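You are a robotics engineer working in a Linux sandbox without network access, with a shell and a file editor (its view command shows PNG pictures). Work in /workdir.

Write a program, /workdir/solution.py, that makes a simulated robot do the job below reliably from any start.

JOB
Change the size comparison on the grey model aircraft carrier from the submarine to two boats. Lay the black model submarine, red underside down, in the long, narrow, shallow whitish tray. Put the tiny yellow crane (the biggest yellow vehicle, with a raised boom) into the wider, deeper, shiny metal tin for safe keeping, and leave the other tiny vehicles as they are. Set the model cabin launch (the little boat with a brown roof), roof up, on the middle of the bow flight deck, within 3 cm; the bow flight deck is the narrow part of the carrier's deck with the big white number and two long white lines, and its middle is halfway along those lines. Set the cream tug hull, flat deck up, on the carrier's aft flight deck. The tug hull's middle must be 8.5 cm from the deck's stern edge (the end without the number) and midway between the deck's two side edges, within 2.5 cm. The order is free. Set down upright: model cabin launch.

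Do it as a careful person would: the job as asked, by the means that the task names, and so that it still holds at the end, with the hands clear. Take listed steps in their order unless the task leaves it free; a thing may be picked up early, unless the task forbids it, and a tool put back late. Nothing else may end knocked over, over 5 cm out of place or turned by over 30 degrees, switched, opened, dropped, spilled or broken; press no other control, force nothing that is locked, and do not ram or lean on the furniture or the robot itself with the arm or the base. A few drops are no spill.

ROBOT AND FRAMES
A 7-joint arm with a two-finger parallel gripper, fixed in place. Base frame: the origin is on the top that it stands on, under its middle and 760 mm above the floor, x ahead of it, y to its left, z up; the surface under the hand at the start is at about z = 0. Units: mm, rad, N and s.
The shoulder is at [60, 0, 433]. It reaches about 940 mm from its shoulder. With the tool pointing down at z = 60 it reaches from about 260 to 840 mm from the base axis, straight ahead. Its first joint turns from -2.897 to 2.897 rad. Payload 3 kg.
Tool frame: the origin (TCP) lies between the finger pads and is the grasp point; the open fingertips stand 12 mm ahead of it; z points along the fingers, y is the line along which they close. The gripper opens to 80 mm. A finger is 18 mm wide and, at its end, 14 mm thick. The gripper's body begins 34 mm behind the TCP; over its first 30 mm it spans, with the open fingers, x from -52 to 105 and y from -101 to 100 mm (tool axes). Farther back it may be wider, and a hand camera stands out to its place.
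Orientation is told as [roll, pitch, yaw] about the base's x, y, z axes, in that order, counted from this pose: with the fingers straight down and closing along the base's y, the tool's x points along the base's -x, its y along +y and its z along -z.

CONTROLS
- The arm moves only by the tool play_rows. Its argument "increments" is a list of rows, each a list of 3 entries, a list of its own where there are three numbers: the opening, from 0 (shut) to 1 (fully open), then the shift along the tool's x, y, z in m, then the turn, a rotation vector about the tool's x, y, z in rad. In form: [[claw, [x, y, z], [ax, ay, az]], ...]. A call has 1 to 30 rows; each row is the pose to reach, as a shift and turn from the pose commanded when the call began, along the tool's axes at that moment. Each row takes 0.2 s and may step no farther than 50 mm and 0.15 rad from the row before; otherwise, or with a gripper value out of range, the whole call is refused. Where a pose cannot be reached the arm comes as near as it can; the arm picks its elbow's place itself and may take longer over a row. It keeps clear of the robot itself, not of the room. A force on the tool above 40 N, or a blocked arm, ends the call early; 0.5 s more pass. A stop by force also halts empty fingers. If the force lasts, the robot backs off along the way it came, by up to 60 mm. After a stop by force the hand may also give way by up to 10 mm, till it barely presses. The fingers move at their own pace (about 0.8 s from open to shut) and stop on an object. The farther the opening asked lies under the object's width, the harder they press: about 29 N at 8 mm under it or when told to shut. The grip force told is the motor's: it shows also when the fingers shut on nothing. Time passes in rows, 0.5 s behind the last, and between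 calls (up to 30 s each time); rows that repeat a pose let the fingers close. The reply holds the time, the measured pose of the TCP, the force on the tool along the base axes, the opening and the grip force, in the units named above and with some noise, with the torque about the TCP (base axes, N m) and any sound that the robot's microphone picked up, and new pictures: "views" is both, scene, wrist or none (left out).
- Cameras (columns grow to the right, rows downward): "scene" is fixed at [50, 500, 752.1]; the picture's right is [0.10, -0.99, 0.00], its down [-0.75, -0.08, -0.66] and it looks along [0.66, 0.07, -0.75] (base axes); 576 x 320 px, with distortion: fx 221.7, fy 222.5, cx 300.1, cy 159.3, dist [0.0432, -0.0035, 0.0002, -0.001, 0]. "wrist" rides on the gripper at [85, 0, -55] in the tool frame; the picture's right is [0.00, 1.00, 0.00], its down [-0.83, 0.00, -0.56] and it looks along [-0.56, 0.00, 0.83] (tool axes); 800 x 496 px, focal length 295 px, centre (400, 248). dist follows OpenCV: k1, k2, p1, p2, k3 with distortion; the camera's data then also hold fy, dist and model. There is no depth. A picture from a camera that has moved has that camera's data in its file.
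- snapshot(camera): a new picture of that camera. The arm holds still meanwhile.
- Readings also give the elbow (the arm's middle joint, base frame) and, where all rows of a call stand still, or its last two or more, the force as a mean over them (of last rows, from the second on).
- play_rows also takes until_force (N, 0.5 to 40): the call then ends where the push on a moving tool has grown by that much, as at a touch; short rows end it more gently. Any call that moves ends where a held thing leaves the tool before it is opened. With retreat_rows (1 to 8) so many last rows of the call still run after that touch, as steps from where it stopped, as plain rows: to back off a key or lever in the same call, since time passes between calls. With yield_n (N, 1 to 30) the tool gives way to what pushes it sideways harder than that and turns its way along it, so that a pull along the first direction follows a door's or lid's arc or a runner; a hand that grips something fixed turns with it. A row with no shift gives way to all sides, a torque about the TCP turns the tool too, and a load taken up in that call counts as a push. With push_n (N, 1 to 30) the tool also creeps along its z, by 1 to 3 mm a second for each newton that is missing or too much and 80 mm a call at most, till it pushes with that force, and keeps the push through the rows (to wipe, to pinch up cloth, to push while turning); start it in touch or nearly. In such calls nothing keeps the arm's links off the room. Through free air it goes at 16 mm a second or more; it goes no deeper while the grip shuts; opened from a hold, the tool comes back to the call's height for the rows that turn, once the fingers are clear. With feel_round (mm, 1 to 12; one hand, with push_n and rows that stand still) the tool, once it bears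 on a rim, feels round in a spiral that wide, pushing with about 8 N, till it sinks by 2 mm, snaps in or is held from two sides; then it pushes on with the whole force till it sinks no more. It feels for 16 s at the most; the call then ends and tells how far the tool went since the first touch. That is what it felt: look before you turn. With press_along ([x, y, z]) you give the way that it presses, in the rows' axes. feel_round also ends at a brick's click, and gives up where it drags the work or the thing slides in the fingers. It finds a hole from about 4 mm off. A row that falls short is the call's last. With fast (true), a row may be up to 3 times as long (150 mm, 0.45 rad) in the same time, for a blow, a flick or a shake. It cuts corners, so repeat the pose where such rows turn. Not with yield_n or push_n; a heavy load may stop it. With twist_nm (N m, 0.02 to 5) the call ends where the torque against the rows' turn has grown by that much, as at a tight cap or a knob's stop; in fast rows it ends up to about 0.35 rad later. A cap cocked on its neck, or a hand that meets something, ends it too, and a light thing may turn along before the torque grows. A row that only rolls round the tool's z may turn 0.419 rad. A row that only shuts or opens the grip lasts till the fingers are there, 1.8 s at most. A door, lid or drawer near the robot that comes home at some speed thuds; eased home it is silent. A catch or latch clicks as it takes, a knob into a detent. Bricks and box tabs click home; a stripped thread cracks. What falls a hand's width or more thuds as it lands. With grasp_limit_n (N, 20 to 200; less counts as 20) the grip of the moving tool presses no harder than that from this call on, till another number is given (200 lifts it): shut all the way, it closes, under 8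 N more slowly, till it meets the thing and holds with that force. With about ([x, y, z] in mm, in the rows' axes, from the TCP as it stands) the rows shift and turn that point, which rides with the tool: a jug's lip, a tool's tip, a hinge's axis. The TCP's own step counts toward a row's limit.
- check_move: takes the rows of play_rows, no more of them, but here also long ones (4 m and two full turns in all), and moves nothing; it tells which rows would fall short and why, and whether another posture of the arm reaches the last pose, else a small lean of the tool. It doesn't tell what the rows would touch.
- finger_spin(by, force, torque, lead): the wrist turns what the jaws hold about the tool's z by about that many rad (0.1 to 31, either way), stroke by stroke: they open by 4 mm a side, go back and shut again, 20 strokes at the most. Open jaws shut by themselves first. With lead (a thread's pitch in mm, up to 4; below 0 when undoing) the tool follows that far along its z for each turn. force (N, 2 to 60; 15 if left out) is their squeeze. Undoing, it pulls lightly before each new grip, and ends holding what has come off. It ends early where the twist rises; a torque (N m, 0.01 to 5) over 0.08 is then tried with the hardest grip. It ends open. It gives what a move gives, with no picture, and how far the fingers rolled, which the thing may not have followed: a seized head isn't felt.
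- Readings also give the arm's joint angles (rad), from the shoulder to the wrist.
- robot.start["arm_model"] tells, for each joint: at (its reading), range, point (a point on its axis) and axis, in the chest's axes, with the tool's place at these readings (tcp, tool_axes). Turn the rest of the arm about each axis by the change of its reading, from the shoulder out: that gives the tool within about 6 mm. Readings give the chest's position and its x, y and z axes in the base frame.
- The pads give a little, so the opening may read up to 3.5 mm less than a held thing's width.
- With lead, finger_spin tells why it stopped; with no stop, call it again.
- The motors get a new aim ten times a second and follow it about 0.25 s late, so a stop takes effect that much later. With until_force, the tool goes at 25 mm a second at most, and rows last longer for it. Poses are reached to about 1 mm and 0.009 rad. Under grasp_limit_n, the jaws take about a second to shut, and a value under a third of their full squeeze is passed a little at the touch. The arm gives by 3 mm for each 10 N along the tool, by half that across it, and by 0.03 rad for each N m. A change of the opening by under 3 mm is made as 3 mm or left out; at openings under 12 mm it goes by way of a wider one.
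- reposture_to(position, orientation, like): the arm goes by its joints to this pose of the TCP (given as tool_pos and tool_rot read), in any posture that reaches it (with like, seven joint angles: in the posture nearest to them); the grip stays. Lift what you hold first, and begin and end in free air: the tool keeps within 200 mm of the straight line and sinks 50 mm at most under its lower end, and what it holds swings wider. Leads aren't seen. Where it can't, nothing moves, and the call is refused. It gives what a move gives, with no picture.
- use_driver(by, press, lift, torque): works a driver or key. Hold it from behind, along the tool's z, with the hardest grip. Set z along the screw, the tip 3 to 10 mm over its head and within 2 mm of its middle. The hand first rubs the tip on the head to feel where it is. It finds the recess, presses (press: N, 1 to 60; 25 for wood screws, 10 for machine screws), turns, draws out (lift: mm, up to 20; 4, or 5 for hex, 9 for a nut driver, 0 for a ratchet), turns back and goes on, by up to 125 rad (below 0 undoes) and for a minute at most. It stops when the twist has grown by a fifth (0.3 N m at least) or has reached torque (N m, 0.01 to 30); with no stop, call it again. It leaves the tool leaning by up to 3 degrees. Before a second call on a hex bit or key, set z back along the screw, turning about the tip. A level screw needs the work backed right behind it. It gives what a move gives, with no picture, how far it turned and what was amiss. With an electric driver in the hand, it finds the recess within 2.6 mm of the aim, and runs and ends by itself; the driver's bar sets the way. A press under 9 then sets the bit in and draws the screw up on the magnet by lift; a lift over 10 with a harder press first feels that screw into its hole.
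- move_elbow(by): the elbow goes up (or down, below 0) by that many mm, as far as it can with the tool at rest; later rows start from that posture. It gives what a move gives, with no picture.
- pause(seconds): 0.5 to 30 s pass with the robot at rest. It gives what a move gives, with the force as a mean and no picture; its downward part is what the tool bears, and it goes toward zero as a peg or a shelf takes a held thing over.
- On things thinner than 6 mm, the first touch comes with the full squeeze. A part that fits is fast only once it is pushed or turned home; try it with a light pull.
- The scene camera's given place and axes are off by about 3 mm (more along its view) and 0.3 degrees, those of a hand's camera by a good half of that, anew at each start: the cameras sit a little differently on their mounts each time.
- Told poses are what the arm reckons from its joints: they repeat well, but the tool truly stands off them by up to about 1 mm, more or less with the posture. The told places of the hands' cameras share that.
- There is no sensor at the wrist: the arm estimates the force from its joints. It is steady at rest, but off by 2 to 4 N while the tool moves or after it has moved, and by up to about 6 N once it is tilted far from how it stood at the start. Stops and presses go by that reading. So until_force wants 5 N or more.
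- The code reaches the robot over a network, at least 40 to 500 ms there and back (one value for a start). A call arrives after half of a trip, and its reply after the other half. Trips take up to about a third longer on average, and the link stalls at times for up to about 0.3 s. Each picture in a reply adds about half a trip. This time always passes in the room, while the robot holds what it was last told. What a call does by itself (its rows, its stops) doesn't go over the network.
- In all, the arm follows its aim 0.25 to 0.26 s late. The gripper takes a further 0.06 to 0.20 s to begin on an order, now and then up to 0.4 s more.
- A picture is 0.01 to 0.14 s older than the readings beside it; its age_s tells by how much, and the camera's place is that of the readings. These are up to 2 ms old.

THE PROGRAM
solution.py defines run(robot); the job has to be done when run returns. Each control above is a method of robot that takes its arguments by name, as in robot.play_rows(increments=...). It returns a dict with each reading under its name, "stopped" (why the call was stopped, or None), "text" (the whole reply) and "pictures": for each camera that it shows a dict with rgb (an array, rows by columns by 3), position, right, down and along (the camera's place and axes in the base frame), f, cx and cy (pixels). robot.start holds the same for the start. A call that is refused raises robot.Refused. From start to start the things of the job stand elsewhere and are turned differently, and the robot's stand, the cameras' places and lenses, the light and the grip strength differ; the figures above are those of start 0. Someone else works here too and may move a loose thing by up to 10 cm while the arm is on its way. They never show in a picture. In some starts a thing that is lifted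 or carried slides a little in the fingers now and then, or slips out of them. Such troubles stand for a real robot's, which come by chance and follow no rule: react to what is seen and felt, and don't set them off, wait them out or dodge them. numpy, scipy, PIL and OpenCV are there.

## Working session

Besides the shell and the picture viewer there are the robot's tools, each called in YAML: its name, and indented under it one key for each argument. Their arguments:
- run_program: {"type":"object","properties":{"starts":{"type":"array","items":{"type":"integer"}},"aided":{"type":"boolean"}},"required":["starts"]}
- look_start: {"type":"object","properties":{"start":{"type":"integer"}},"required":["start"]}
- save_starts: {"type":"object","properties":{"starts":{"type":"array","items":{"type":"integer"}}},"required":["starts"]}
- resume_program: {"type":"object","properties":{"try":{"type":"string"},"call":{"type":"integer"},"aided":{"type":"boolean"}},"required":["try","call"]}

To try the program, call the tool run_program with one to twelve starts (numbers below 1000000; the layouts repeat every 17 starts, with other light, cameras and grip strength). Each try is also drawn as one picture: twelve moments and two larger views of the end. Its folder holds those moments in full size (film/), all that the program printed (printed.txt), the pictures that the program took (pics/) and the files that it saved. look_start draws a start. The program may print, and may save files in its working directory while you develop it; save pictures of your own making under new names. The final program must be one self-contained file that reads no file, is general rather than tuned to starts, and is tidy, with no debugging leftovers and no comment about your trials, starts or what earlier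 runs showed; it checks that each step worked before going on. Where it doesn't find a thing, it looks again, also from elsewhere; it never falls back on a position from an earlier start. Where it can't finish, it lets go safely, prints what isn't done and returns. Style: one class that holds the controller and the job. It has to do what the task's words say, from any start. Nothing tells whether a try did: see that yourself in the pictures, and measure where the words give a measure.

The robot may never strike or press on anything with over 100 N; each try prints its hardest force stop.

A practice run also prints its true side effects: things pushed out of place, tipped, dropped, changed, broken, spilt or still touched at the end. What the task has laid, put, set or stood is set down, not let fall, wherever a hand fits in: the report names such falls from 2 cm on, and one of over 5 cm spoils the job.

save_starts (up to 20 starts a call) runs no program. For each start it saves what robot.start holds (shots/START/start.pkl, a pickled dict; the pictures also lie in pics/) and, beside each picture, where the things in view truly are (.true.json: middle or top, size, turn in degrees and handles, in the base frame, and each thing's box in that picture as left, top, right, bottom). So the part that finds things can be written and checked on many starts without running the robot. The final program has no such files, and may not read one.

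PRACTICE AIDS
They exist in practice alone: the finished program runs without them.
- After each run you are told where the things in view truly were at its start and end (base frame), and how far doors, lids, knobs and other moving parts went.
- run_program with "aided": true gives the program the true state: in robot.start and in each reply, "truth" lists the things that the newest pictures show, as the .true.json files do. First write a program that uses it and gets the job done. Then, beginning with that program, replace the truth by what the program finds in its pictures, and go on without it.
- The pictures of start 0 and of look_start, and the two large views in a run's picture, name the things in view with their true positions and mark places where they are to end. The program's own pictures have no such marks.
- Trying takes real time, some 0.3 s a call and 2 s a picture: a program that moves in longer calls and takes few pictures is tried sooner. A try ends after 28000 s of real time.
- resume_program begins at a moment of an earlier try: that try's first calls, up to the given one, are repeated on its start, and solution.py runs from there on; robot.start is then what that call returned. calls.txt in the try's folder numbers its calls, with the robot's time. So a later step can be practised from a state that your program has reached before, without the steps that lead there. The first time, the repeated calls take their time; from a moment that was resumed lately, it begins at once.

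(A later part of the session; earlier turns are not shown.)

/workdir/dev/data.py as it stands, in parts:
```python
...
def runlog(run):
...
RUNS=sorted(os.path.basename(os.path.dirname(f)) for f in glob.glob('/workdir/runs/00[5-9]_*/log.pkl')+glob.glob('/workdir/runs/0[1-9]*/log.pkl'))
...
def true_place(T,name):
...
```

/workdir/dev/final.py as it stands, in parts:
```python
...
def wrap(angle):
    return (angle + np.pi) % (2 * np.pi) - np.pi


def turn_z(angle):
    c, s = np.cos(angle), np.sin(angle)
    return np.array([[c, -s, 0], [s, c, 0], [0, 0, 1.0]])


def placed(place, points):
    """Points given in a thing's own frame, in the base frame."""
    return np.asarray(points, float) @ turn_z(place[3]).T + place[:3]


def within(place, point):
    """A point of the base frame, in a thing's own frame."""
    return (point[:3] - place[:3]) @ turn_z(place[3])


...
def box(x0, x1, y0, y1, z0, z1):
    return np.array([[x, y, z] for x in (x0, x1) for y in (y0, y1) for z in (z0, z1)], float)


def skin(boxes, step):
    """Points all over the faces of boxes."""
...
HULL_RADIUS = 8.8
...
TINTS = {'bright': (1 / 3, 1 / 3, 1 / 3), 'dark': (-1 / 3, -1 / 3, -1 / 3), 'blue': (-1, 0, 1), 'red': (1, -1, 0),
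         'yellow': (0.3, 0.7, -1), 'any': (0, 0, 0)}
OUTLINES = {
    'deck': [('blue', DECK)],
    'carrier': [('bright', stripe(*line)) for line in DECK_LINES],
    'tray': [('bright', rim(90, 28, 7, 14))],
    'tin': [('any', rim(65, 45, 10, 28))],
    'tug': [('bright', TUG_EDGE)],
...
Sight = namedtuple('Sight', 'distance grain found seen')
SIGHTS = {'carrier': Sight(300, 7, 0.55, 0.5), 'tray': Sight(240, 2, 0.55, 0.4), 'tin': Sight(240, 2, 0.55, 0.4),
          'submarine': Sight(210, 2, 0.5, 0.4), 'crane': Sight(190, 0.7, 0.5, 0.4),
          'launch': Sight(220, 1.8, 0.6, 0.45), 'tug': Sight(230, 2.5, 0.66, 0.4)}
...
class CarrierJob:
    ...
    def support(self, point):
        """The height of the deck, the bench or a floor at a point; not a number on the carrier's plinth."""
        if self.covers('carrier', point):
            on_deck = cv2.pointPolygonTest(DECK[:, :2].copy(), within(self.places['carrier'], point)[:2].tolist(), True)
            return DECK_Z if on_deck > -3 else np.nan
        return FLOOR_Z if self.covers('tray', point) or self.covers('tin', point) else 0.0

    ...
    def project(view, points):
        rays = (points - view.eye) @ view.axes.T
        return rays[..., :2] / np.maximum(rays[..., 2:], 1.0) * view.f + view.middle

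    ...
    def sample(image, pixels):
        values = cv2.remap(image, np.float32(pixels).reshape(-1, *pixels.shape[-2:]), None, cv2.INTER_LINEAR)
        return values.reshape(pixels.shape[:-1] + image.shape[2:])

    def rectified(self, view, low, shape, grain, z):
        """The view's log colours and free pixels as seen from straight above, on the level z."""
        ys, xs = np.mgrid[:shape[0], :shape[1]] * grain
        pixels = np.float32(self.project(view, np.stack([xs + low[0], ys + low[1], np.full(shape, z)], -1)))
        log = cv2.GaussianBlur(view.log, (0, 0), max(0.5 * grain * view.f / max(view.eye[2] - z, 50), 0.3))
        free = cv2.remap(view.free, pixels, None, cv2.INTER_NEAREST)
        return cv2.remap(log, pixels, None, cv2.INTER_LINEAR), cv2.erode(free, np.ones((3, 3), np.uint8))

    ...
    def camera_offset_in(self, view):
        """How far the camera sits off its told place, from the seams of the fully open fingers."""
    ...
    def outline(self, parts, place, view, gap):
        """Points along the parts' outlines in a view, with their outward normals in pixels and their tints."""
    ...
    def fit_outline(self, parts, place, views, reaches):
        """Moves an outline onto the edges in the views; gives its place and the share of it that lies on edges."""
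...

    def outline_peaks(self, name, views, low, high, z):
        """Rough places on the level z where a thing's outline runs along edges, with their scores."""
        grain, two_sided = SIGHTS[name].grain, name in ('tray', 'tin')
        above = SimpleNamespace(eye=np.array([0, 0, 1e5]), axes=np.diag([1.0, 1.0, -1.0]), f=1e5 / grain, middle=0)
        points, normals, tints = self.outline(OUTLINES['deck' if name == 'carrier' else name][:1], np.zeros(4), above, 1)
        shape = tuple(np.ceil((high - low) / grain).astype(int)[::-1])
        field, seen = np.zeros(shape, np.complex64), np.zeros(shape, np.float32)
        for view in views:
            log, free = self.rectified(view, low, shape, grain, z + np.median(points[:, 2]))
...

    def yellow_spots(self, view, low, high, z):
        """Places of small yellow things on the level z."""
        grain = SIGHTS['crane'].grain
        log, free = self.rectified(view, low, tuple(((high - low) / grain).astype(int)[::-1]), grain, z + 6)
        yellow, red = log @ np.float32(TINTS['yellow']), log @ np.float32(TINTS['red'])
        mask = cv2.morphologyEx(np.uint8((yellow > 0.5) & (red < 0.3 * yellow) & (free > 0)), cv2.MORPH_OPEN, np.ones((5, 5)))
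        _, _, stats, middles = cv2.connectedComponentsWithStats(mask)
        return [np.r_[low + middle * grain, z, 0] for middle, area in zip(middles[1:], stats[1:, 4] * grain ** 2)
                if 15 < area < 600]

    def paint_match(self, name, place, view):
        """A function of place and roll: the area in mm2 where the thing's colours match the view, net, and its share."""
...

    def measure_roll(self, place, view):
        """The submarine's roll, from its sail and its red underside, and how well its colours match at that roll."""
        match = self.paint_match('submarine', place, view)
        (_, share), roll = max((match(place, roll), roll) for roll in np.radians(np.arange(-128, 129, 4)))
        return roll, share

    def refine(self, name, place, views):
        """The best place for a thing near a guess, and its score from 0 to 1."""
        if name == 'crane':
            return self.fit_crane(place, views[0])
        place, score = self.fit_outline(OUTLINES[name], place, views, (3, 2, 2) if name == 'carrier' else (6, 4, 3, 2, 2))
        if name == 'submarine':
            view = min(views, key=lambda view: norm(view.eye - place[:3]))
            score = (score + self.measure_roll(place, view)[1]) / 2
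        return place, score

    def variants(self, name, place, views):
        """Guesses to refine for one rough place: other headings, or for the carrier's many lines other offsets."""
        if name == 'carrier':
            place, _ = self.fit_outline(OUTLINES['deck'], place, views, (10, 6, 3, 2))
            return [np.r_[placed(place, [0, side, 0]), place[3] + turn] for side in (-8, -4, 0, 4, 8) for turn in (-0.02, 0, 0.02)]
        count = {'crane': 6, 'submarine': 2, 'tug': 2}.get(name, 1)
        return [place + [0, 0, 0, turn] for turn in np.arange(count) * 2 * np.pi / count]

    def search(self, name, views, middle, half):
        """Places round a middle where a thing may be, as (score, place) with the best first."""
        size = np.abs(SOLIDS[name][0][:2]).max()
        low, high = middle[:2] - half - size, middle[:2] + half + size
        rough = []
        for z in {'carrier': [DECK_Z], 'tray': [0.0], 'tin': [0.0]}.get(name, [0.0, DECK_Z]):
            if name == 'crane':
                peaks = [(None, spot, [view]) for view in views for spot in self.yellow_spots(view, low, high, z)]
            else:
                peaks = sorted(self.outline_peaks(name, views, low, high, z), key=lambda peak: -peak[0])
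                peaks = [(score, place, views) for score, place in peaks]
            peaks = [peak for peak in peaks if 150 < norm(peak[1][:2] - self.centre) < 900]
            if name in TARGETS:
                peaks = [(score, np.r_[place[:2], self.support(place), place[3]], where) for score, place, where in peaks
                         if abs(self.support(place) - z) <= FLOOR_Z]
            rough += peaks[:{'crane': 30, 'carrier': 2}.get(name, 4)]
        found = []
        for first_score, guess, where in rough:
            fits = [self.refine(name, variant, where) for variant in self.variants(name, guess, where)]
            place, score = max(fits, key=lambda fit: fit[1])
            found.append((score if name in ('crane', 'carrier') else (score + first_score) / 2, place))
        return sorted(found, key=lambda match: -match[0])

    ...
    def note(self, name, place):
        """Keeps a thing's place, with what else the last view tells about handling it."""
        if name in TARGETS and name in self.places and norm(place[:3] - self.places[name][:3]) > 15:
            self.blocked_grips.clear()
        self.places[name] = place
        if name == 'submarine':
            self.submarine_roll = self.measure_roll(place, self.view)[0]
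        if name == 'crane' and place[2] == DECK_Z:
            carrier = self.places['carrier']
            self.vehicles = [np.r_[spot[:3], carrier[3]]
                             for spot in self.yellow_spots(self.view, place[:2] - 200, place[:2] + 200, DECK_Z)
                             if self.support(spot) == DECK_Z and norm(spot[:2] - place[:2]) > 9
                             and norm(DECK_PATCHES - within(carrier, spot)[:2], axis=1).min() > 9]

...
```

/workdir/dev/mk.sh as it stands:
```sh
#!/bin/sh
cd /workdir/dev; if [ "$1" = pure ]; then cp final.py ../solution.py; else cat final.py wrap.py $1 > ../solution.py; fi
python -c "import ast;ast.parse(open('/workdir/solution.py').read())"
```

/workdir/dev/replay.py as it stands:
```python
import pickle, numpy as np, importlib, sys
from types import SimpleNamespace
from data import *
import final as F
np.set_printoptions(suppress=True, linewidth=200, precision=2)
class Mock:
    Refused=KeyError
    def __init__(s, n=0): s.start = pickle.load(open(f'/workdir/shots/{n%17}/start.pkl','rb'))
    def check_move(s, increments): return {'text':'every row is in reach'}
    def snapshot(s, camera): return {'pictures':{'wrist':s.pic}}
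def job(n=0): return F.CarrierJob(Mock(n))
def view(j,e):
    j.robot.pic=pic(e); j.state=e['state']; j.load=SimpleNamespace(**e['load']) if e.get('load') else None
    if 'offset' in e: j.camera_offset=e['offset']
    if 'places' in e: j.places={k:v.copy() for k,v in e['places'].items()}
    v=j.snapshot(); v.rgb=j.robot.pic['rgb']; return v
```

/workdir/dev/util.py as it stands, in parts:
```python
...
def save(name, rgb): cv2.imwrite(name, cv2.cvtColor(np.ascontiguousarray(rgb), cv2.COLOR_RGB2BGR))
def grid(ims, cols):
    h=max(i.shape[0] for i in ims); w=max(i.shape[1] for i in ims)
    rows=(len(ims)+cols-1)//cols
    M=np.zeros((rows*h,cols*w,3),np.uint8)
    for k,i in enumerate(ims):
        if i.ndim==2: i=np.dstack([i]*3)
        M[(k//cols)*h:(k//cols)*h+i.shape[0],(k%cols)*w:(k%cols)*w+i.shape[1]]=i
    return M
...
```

```bash
cd /workdir/dev && python - <<'E'
s=open('final.py').read()
s=s.replace('''    def measure_roll(self, place, view):
        """The submarine's roll, from its sail and its red underside, and how well its colours match at that roll."""
        match = self.paint_match('submarine', place, view)
        (_, share), roll = max((match(place, roll), roll) for roll in np.radians(np.arange(-128, 129, 4)))
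        return roll, share
''','''    def measure_roll(self, place, view, step):
        """The submarine's roll, from its sail and its red parts, and how well its colours match at that roll."""
        match = self.paint_match('submarine', place, view)
        (_, share), roll = max((match(place, roll), roll) for roll in np.radians(np.arange(-120, 121, step)))
        return roll, share
''')
s=s.replace("self.measure_roll(place, view)[1]) / 2","self.measure_roll(place, view, 20)[1]) / 2")
s=s.replace("self.measure_roll(place, self.view)[0]","self.measure_roll(place, self.view, 3)[0]")
s=s.replace('''        count = {'crane': 6, 'submarine': 2, 'tug': 2}.get(name, 1)
        return [place + [0, 0, 0, turn] for turn in np.arange(count) * 2 * np.pi / count]
''','''        count = {'crane': 6, 'submarine': 2, 'tug': 2}.get(name, 1)
        guesses = [place + [0, 0, 0, turn] for turn in np.arange(count) * 2 * np.pi / count]
        if name == 'submarine':  # its red stern planes tell where along the dark hull it ends
            place, _ = self.fit_outline(OUTLINES[name][:1], place, views, (4, 3))
            view, planes = self.nearest(views, place), box(-61, -58, -7, 7, HULL_RADIUS, HULL_RADIUS)
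            slid = [np.r_[placed(place, [along, 0, 0]), place[3] + flip] for along in range(-30, 31, 2) for flip in (0, np.pi)]
            guesses.append(max(slid, key=lambda at: np.sum(self.sample(view.log, self.project(view, placed(at, planes)))
                                                           @ TINTS['red'])))
        return guesses

    @staticmethod
    def nearest(views, place):
        return min(views, key=lambda view: norm(view.eye - place[:3]))
''')
s=s.replace('''            view = min(views, key=lambda view: norm(view.eye - place[:3]))
            score = (score + self.measure_roll(place, view, 20)[1]) / 2''','''            score = (score + self.measure_roll(place, self.nearest(views, place), 20)[1]) / 2''')
s=s.replace("rough += peaks[:{'crane': 30, 'carrier': 2}.get(name, 4)]","rough += peaks[:{'crane': 30, 'submarine': 8, 'carrier': 2}.get(name, 4)]")
s=s.replace("score if name in ('crane', 'carrier') else","score if name in ('crane', 'submarine', 'carrier') else")
open('final.py','w').write(s)
E
cat > r2.py <<'E'
from replay import *
import time
for run in RUNS[4:]:
    L=runlog(run); j=job(); V=[view(j,e) for e in L[:3]]; j.camera_offset=np.median([j.camera_offset_in(v) for v in V],0); j.overview=V
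    j.places['carrier']=c=true_place(L[3]['truth'],'carrier'); print(run[9:],end=': ')
    v=view(j,L[3]); t=true_place(L[3]['truth'],'submarine'); t0=time.time()
    r=j.search('submarine',[v],j.places['carrier'],280)
    pk=sorted([p for p in j.outline_peaks('submarine',[v],c[:2]-350,c[:2]+350,82.) if j.support(p[1])==82],key=lambda p:-p[0])
    rank=[i for i,p in enumerate(pk) if abs(F.within(t,p[1])[0])<30 and abs(F.within(t,p[1])[1])<5][:1]
    print('%.2f e%.1f %d / %.2f'%(r[0][0],np.linalg.norm((r[0][1]-t)[:3]),np.degrees(F.wrap(r[0][1][3]-t[3])),max([a for a,p in r if np.linalg.norm((p-t)[:3])>15]+[0])),rank,'%.1f'%(time.time()-t0),end=' | ')
E
python r2.py
```

```text
0: 0.80 e1.3 0 / 0.38 [] 3.6 | 1: 0.40 e275.3 -174 / 0.40 [] 3.8 | 14: 0.34 e158.2 85 / 0.34 [5] 3.9 | 15: 0.78 e2.0 0 / 0.34 [2] 3.8 | 2: 0.83 e0.7 0 / 0.45 [0] 4.0 | 3: 0.77 e2.1 0 / 0.38 [3] 4.1 | 5: 0.36 e153.5 -3 / 0.36 [] 4.2 | 8: 0.39 e285.9 -177 / 0.39 [] 3.8 | 14: 0.33 e158.0 83 / 0.33 [] 3.8 | 15: 0.78 e2.0 0 / 0.42 [3] 3.9 | 18: 0.38 e286.0 176 / 0.38 [] 4.0 | 21: 0.82 e3.0 0 / 0.48 [0] 3.9 | 23: 0.73 e2.9 0 / 0.45 [3] 3.8 | 24: 0.48 e240.4 -170 / 0.48 [2] 3.6 | 26: 0.82 e0.4 0 / 0.36 [0] 3.7 | 27: 0.80 e1.5 0 / 0.37 [0] 3.7 | 28: 0.79 e1.5 0 / 0.53 [0] 3.8 | 29: 0.78 e1.8 0 / 0.37 [2] 3.9 | 30: 0.59 e156.5 85 / 0.59 [10] 3.7 | 33: 0.44 e240.6 -170 / 0.44 [] 3.7 | 
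```

```bash
cd /workdir/dev && python - <<'E'
s=open('final.py').read()
old=s[s.index("    def outline_peaks("):s.index("    def yellow_spots(")]
new='''    def template(self, name):
        """Points of a thing, the evidence wanted at each as a complex number, and how often that turns in one turn."""
        if name == 'submarine':
            body, planes = skin([(-40, 70, -5, 5, 9, 9)], 4), box(-61, -58, -7, 7, 9, 9)
            return np.vstack([body, planes]), np.repeat([0.6 / len(body), 0.4j / len(planes)], [len(body), len(planes)]), 0
        above = SimpleNamespace(eye=np.array([0, 0, 1e5]), axes=np.diag([1, 1, -1]), f=1e5 / SIGHTS[name].grain, middle=0)
        points, normals, _ = self.outline(OUTLINES['deck' if name == 'carrier' else name], np.zeros(4), above, 1)
        spin = 2 if name in ('tray', 'tin') else 1
        return points, (normals @ [1, 1j]) ** spin / len(points), spin

    @staticmethod
    def evidence(name, log):
        """What each pixel tells for a template: darkness and redness for the submarine, else the edges' direction."""
        if name == 'submarine':
            contrast = log - cv2.medianBlur(np.uint8(log * 44), 31) / np.float32(44)
            red = cv2.dilate(contrast @ np.float32(TINTS['red']), np.ones((3, 3)))
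            return np.tanh(contrast @ np.float32(TINTS['dark']) / 0.4) + 1j * np.tanh(red / 0.3)
        dy, dx = np.gradient(cv2.GaussianBlur(log, (0, 0), 0.7), axis=(0, 1))
        if name in ('tray', 'tin'):  # squaring doubles the angle, so that the side of an edge doesn't count
            edges = np.mean((dx + 1j * dy) ** 2, 2)
            return edges / (np.abs(edges) + 0.04 ** 2)
        edges = -(dx + 1j * dy) @ np.float32(TINTS[OUTLINES['deck' if name == 'carrier' else name][0][0]])
        return edges / np.hypot(np.abs(edges), 0.04)

    def rough_places(self, name, views, low, high, z):
        """Places on the level z where the views bear out a thing's template, as (score, place) with the best first."""
        grain, (points, wanted, spin) = SIGHTS[name].grain, self.template(name)
        shape = tuple(np.ceil((high - low) / grain).astype(int)[::-1])
        field, seen = np.zeros(shape, np.complex64), np.zeros(shape, np.float32)
        for view in views:
            log, free = self.rectified(view, low, shape, grain, z + np.median(points[:, 2]))
            field += free * self.evidence(name, log)
            seen += free
        field /= np.maximum(seen, 1)
        radius = int(norm(points[:, :2], axis=1).max() / grain) + 2
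        span = np.pi if name in ('tray', 'tin', 'launch') else 2 * np.pi
        best, headings = np.zeros(shape, np.float32), np.zeros(shape)
        for heading in np.linspace(0, span, int(span * radius / 2) + 4, endpoint=False):
            cells = np.round(points @ turn_z(heading).T / grain).astype(int) + radius
            kernel = np.zeros((2 * radius + 1,) * 2, np.complex64)
            np.add.at(kernel, (cells[:, 1], cells[:, 0]), wanted * np.exp(1j * spin * heading))
            score = sum(cv2.filter2D(part(field).copy(), -1, part(kernel).copy(), borderType=cv2.BORDER_CONSTANT)
                        for part in (np.real, np.imag))
            headings[score > best] = heading
            best = np.maximum(best, score)
        ys, xs = np.nonzero((best == maximum_filter(best, 7)) & (best > 0.25))
        return [(best[y, x], np.array([low[0] + x * grain, low[1] + y * grain, z, headings[y, x]]))
                for y, x in sorted(zip(ys, xs), key=lambda cell: -best[cell])]

'''
s=s.replace(old,new)
s=s.replace("""                peaks = sorted(self.outline_peaks(name, views, low, high, z), key=lambda peak: -peak[0])
                peaks = [(score, place, views) for score, place in peaks]
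""","""                peaks = [(score, place, views) for score, place in self.rough_places(name, views, low, high, z)]
""")
old=s[s.index("        count = {'crane': 6, 'submarine': 2, 'tug': 2}"):s.index("    @staticmethod\n    def nearest")]
s=s.replace(old,'''        if name == 'submarine':
            return [np.r_[placed(place, [along, 0, 0]), place[3] + flip] for along in (-6, 0, 6) for flip in (0, np.pi)]
        count = {'crane': 6, 'tug': 2}.get(name, 1)
        return [place + [0, 0, 0, turn] for turn in np.arange(count) * 2 * np.pi / count]

''')
s=s.replace("{'crane': 30, 'submarine': 8, 'carrier': 2}","{'crane': 30, 'carrier': 2}")
open('final.py','w').write(s)
s=open('r2.py').read().replace('outline_peaks','rough_places').replace(",rank,",",rank,['%.2f'%p[0] for p in pk[:2]],")
open('r2.py','w').write(s)
E
python r2.py
```

```text
0: 0.29 e31.9 30 / 0.29 [2] ['0.86', '0.65'] 3.3 | 1: 0.30 e421.4 179 / 0.30 [] ['0.92', '0.63'] 3.3 | 14: 0.50 e323.4 -94 / 0.50 [0] ['0.89', '0.65'] 3.2 | 15: 0.21 e323.6 1 / 0.21 [] ['0.88', '0.63'] 3.3 | 2: 0.45 e157.1 85 / 0.45 [0] ['0.82', '0.57'] 3.1 | 3: 0.18 e7.0 -2 / 0.15 [] ['0.87', '0.66'] 3.2 | 5: 0.33 e156.7 84 / 0.33 [] ['0.89', '0.68'] 3.0 | 8: 0.26 e65.4 -152 / 0.26 [2] ['0.87', '0.63'] 3.1 | 14: 0.51 e322.9 -94 / 0.51 [] ['0.89', '0.65'] 3.1 | 15: 0.21 e7.2 -2 / 0.20 [] ['0.86', '0.63'] 3.2 | 18: 0.17 e5.9 -2 / 0.16 [] ['0.86', '0.69'] 3.3 | 21: 0.45 e155.3 84 / 0.45 [] ['0.80', '0.58'] 3.4 | 23: 0.23 e167.0 176 / 0.23 [] ['0.84', '0.62'] 3.4 | 24: 0.34 e3.6 -2 / 0.34 [0] ['0.86', '0.65'] 3.3 | 26: 0.57 e156.9 83 / 0.57 [0] ['0.81', '0.55'] 3.3 | 27: 0.37 e158.0 84 / 0.37 [0] ['0.80', '0.57'] 3.2 | 28: 0.52 e157.0 83 / 0.52 [0] ['0.80', '0.54'] 3.3 | 29: 0.38 e156.5 85 / 0.38 [8] ['0.81', '0.57'] 3.1 | 30: 0.21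 e46.2 -13 / 0.21 [] ['0.85', '0.64'] 3.2 | 33: 0.37 e156.8 85 / 0.37 [] ['0.89', '0.67'] 3.1 | 
```

```bash
cd /workdir/dev && cat > r4.py <<'E'
from replay import *; from util import *
ims=[]
for run in RUNS[4:]:
    L=runlog(run); j=job(); V=[view(j,e) for e in L[:3]]; j.camera_offset=np.median([j.camera_offset_in(v) for v in V],0); j.overview=V
    j.places['carrier']=c=true_place(L[3]['truth'],'carrier'); print(run[9:],end=': ')
    v=view(j,L[3]); t=true_place(L[3]['truth'],'submarine')
    pk=[p for p in j.rough_places('submarine',[v],c[:2]-350,c[:2]+350,82.) if j.support(p[1])==82]
    print(F.within(t,pk[0][1])[:2].round(),round(np.degrees(F.wrap(pk[0][1][3]-t[3]))),'%.2f %.2f'%(pk[0][0],pk[1][0]),end=' | ')
    if len(ims)<6:
        log,free=j.rectified(v,t[:2]-100,(100,100),2,91); ev=j.evidence('submarine',log)
        ims.append(cv2.resize(np.uint8(np.hstack([ev.real,ev.imag])*127+128),None,fx=3,fy=3,interpolation=0))
save('/tmp/a.png',grid(ims,2))
E
python r4.py
```

```text
0: [-1. -7.] -3 0.86 0.65 | 1: [-3. -9.] -3 0.92 0.63 | 14: [-1. -5.] -3 0.89 0.65 | 15: [-1. -7.] -3 0.88 0.63 | 2: [-1. -5.] -3 0.82 0.57 | 3: [-3. -7.] -3 0.87 0.66 | 5: [-2. -6.] -3 0.89 0.68 | 8: [-4. -6.] -3 0.87 0.63 | 14: [ 1. -5.] -3 0.89 0.65 | 15: [-1. -7.] -3 0.86 0.63 | 18: [-1. -7.] -3 0.86 0.69 | 21: [-3. -7.] -3 0.80 0.58 | 23: [-1. -7.] -3 0.84 0.62 | 24: [-1. -5.] -3 0.86 0.65 | 26: [-1. -5.] -3 0.81 0.55 | 27: [-1. -5.] -3 0.80 0.57 | 28: [-3. -5.] -3 0.80 0.54 | 29: [-1. -7.] -3 0.81 0.57 | 30: [ 1. -7.] -3 0.85 0.64 | 33: [-1. -9.] -3 0.89 0.67 | 
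```

View /tmp/a.png

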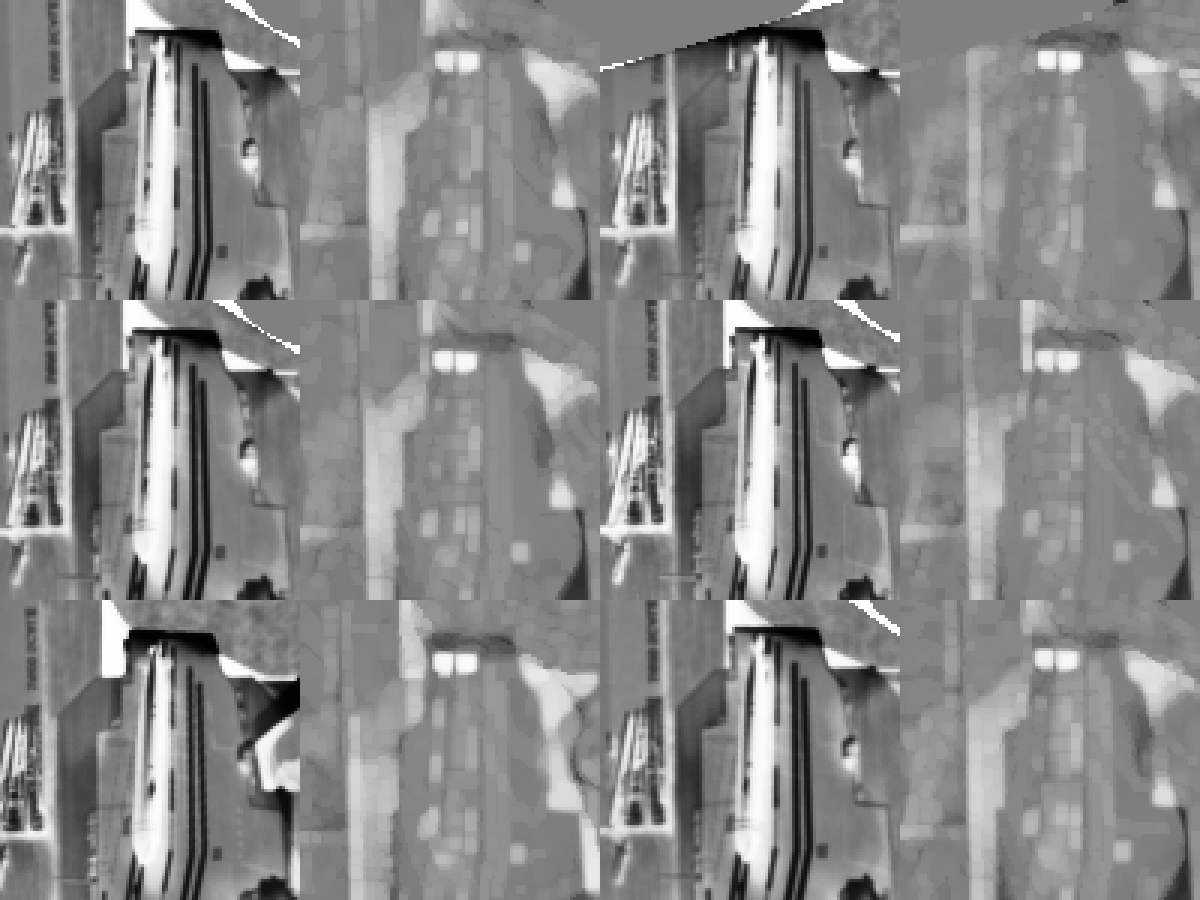

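```bash
cd /workdir/dev && python - <<'E'
s=open('final.py').read()
s=s.replace('''            return [np.r_[placed(place, [along, 0, 0]), place[3] + flip] for along in (-6, 0, 6) for flip in (0, np.pi)]
''','''            swung = [np.r_[placed(place, [0, 60 * turn, 0]), place[3] + turn] for turn in (-0.1, -0.05, 0, 0.05, 0.1)]
            return swung + [np.r_[placed(place, [along, side, 0]), place[3] + flip]
                            for along, side in ((-12, 0), (12, 0), (0, -5), (0, 5)) for flip in (0, np.pi)]
''')
s=s.replace("{'crane': 30, 'carrier': 2}","{'crane': 30, 'submarine': 3, 'carrier': 2}")
open('final.py','w').write(s)
E
python r2.py
```

```text
0: 0.80 e1.3 0 / 0.26 [2] ['0.86', '0.65'] 3.9 | 1: 0.75 e2.1 0 / 0.42 [] ['0.92', '0.63'] 3.7 | 14: 0.78 e1.4 0 / 0.57 [0] ['0.89', '0.65'] 3.7 | 15: 0.78 e2.0 0 / 0.24 [] ['0.88', '0.63'] 3.7 | 2: 0.83 e0.7 0 / 0.61 [0] ['0.82', '0.57'] 3.7 | 3: 0.78 e2.1 0 / 0.23 [] ['0.87', '0.66'] 3.9 | 5: 0.76 e2.0 0 / 0.58 [] ['0.89', '0.68'] 3.6 | 8: 0.77 e2.3 0 / 0.33 [2] ['0.87', '0.63'] 3.5 | 14: 0.78 e1.3 0 / 0.56 [] ['0.89', '0.65'] 3.4 | 15: 0.78 e1.9 0 / 0.21 [] ['0.86', '0.63'] 3.5 | 18: 0.73 e1.7 0 / 0.18 [] ['0.86', '0.69'] 3.2 | 21: 0.82 e2.9 0 / 0.61 [] ['0.80', '0.58'] 3.2 | 23: 0.74 e2.8 0 / 0.28 [] ['0.84', '0.62'] 3.4 | 24: 0.81 e1.2 0 / 0.46 [0] ['0.86', '0.65'] 3.2 | 26: 0.82 e0.4 0 / 0.59 [0] ['0.81', '0.55'] 3.2 | 27: 0.81 e1.4 0 / 0.55 [0] ['0.80', '0.57'] 3.3 | 28: 0.79 e1.5 0 / 0.60 [0] ['0.80', '0.54'] 3.4 | 29: 0.78 e1.9 0 / 0.58 [8] ['0.81', '0.57'] 3.4 | 30: 0.72 e1.0 0 / 0.23 [] ['0.85', '0.64'] 3.6 | 33: 0.77 e0.4 0 / 0.55 [] ['0.89', '0.67'] 3.5 | 
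```

```bash
cd /workdir/dev && python - <<'E'
s=open('final.py').read()
s=s.replace("score = (score + self.measure_roll(place, self.nearest(views, place), 20)[1]) / 2","score *= np.clip(self.measure_roll(place, self.nearest(views, place), 20)[1] / 0.7, 0, 1)")
s=s.replace("'submarine': Sight(210, 2, 0.5, 0.4)","'submarine': Sight(210, 2, 0.42, 0.25)")
open('final.py','w').write(s)
E
python r2.py | sed 's/\[[^]]*\]//g'; ./mk.sh
```

```text
0: 0.79 e1.3 0 / 0.00   3.9 | 1: 0.76 e2.1 0 / 0.21   3.9 | 14: 0.78 e1.4 0 / 0.37   3.8 | 15: 0.77 e2.0 0 / 0.00   3.8 | 2: 0.79 e0.7 0 / 0.41   3.7 | 3: 0.77 e2.2 0 / 0.00   3.8 | 5: 0.78 e2.0 0 / 0.40   3.9 | 8: 0.76 e2.3 0 / 0.13   4.0 | 14: 0.76 e1.3 0 / 0.33   3.9 | 15: 0.79 e1.9 0 / 0.00   3.8 | 18: 0.72 e1.7 0 / 0.02   3.8 | 21: 0.75 e2.9 0 / 0.39   3.7 | 23: 0.78 e2.8 0 / 0.07   4.2 | 24: 0.78 e1.2 0 / 0.29   4.1 | 26: 0.77 e0.4 0 / 0.41   4.0 | 27: 0.77 e1.4 0 / 0.31   3.9 | 28: 0.75 e1.5 0 / 0.39   4.0 | 29: 0.74 e1.9 0 / 0.36   3.8 | 30: 0.73 e1.0 0 / 0.00   4.0 | 33: 0.75 e0.4 0 / 0.32   4.0 | 
```

run_program:
  starts: [0,8]
  aided: true

```text
start 0: the program ran to its end; ended at 214 s after 109 calls; force stops 0; side effects: none; picture: runs/008_start0/film.png
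truly, at the start (base frame, mm): model submarine middle [619.0, 215.0, 99.0], turned -87.0 degrees; weighing tray top [324.0, 156.0, 1.0], turned -86.0 degrees; tiny crash crane middle [623.0, 388.0, 92.0], turned -90.0 degrees; offcut tin middle [394.0, 483.0, 14.0], turned -64.0 degrees; model cabin launch middle [249.0, 443.0, 16.0], turned -90.0 degrees; bow flight deck top [652.0, 580.0, 82.0], turned -90.0 degrees; tug hull middle [362.0, 682.0, 10.0], turned -85.0 degrees; aft flight deck top [638.0, 215.0, 82.0], turned -90.0 degrees; dial middle [520.0, -210.0, 48.0], turned to 0.0 degrees (shut 0.0, open 355.0); booklet cover middle [464.0, 130.0, 3.0], turned to -0.0 degrees (shut 0.0, open 180.0); instruction booklet middle [464.0, 130.0, 1.0], turned -91.0 degrees; plain light sprue rod middle [529.0, 141.0, 4.0], turned -90.0 degrees; kitchen timer middle [520.0, -210.0, 17.0], turned -90.0 degrees; light runner with three pins middle [518.0, 155.0, 5.0], turned -90.0 degrees; stubby thick light offcut middle [490.0, 162.0, 5.0], turned -90.0 degrees; thin dark sprue rod middle [497.0, 164.0, 4.0], turned -87.0 degrees
truly, at the end (base frame, mm): model submarine middle [324.0, 157.0, 21.0], turned -86.0 degrees; weighing tray top [325.0, 156.0, 1.0], turned -86.0 degrees; tiny crash crane middle [395.0, 483.0, 14.0], turned -44.0 degrees; offcut tin middle [394.0, 483.0, 14.0], turned -64.0 degrees; model cabin launch middle [655.0, 578.0, 98.0], turned 50.0 degrees; bow flight deck top [652.0, 580.0, 82.0], turned -90.0 degrees; tug hull middle [639.0, 217.0, 92.0], turned -90.0 degrees; aft flight deck top [638.0, 215.0, 82.0], turned -90.0 degrees; short dark pinned offcut middle [537.0, 225.0, 4.0], turned -90.0 degrees; thick dark runner with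 an end pin middle [531.0, 188.0, 5.0], turned -90.0 degrees; dark T-shaped runner middle [521.0, 205.0, 5.0], turned -90.0 degrees; very thin light sprue rod middle [514.0, 194.0, 4.0], turned -90.0 degrees; long light runner with a short branch middle [508.0, 180.0, 5.0], turned -90.0 degrees; light runner with three pins middle [518.0, 155.0, 5.0], turned -90.0 degrees; plain light sprue rod middle [529.0, 141.0, 4.0], turned -90.0 degrees; short light pinned offcut middle [500.0, 200.0, 4.0], turned -90.0 degrees
truly, parts that move: dial turns from 0 (shut) to 355 (open) degrees: 0 at the start, 0 to 0 on the way, 0 at the end; booklet cover turns from 0 (shut) to 180 (open) degrees: -0 at the start, -0 to -0 on the way, -0 at the end; turntable platter turns from 0 (shut) to 360 (open) degrees: -0 at the start, -0 to -0 on the way, -0 at the end; kitchen scale tare button slides from 0 (shut) to 2 (open) mm: -0 at the start, -0 to -0 on the way, -0 at the end
Done: submarine in the tray, crane in the tin, launch on the bow deck, tug hull on the aft deck.

start 8: the program ran to its end; ended at 427 s after 215 calls; force stops 0; side effects: none; picture: runs/008_start8/film.png
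truly, at the start (base frame, mm): model submarine middle [625.0, -250.0, 99.0], turned -132.0 degrees; weighing tray top [402.0, -52.0, 1.0], turned 62.0 degrees; tiny crash crane middle [751.0, -131.0, 92.0], turned -135.0 degrees; offcut tin middle [668.0, 141.0, 14.0], turned -60.0 degrees; model cabin launch middle [587.0, -20.0, 16.0], turned -135.0 degrees; bow flight deck top [907.0, -15.0, 82.0], turned -135.0 degrees; tug hull middle [798.0, 268.0, 10.0], turned -130.0 degrees; aft flight deck top [639.0, -264.0, 82.0], turned -135.0 degrees; tiny folded-wing radar plane middle [677.0, -36.0, 12.0], turned -135.0 degrees; tiny narrow delta jet middle [695.0, -7.0, 9.0], turned -135.0 degrees; weighing tray middle [402.0, -52.0, 7.0], turned 62.0 degrees; tiny short-winged fighter middle [722.0, 18.0, 8.0], turned -135.0 degrees; tiny wide-winged bomber middle [720.0, -54.0, 28.0], turned -135.0 degrees; aircraft sprue middle [728.0, -13.0, 18.0], turned -135.0 degrees; spare runner middle [325.0, 57.0, 2.0], turned -135.0 degrees; dark runner with a side branch middle [719.0, -5.0, 2.0], turned -135.0 degrees
truly, at the end (base frame, mm): model submarine middle [401.0, -53.0, 21.0], turned -118.0 degrees; weighing tray top [400.0, -52.0, 1.0], turned 62.0 degrees; offcut tin middle [668.0, 141.0, 14.0], turned -60.0 degrees; tug hull middle [639.0, -263.0, 92.0], turned -135.0 degrees; aft flight deck top [639.0, -264.0, 82.0], turned -135.0 degrees; model aircraft carrier middle [771.0, -128.0, 96.0], turned -135.0 degrees; short dark pinned offcut middle [574.0, -185.0, 4.0], turned -135.0 degrees; thick dark runner with an end pin middle [543.0, -207.0, 5.0], turned -135.0 degrees; dark T-shaped runner middle [549.0, -187.0, 5.0], turned -135.0 degrees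; sprue stub middle [646.0, -105.0, 7.0], turned -135.0 degrees; very thin light sprue rod middle [536.0, -191.0, 4.0], turned -135.0 degrees; short thin dark sprue rod middle [548.0, -156.0, 4.0], turned -135.0 degrees; sprue corner middle [572.0, -130.0, 2.0], turned -135.0 degrees; short light pinned offcut middle [531.0, -177.0, 4.0], turned -135.0 degrees; long light runner with a short branch middle [522.0, -197.0, 5.0], turned -135.0 degrees; tiny forklift middle [639.0, -93.0, 5.0], turned -135.0 degrees
truly, parts that move: booklet cover turns from 0 (shut) to 180 (open) degrees: -0 at the start, -0 to -0 on the way, -0 at the end; kitchen scale tare button slides from 0 (shut) to 2 (open) mm: -0 at the start, -0 to -0 on the way, -0 at the end
tug: it is no longer where it was
tug: it is no longer where it was
tug: it is no longer where it was
tug: it is no longer where it was
tug: it is no longer where it was
tug: it is no longer where it was
tug: it is no longer where it was
tug: it is no longer where it was
Done: submarine in the tray, crane in the tin, launch on the bow deck, tug hull on the aft deck.
```

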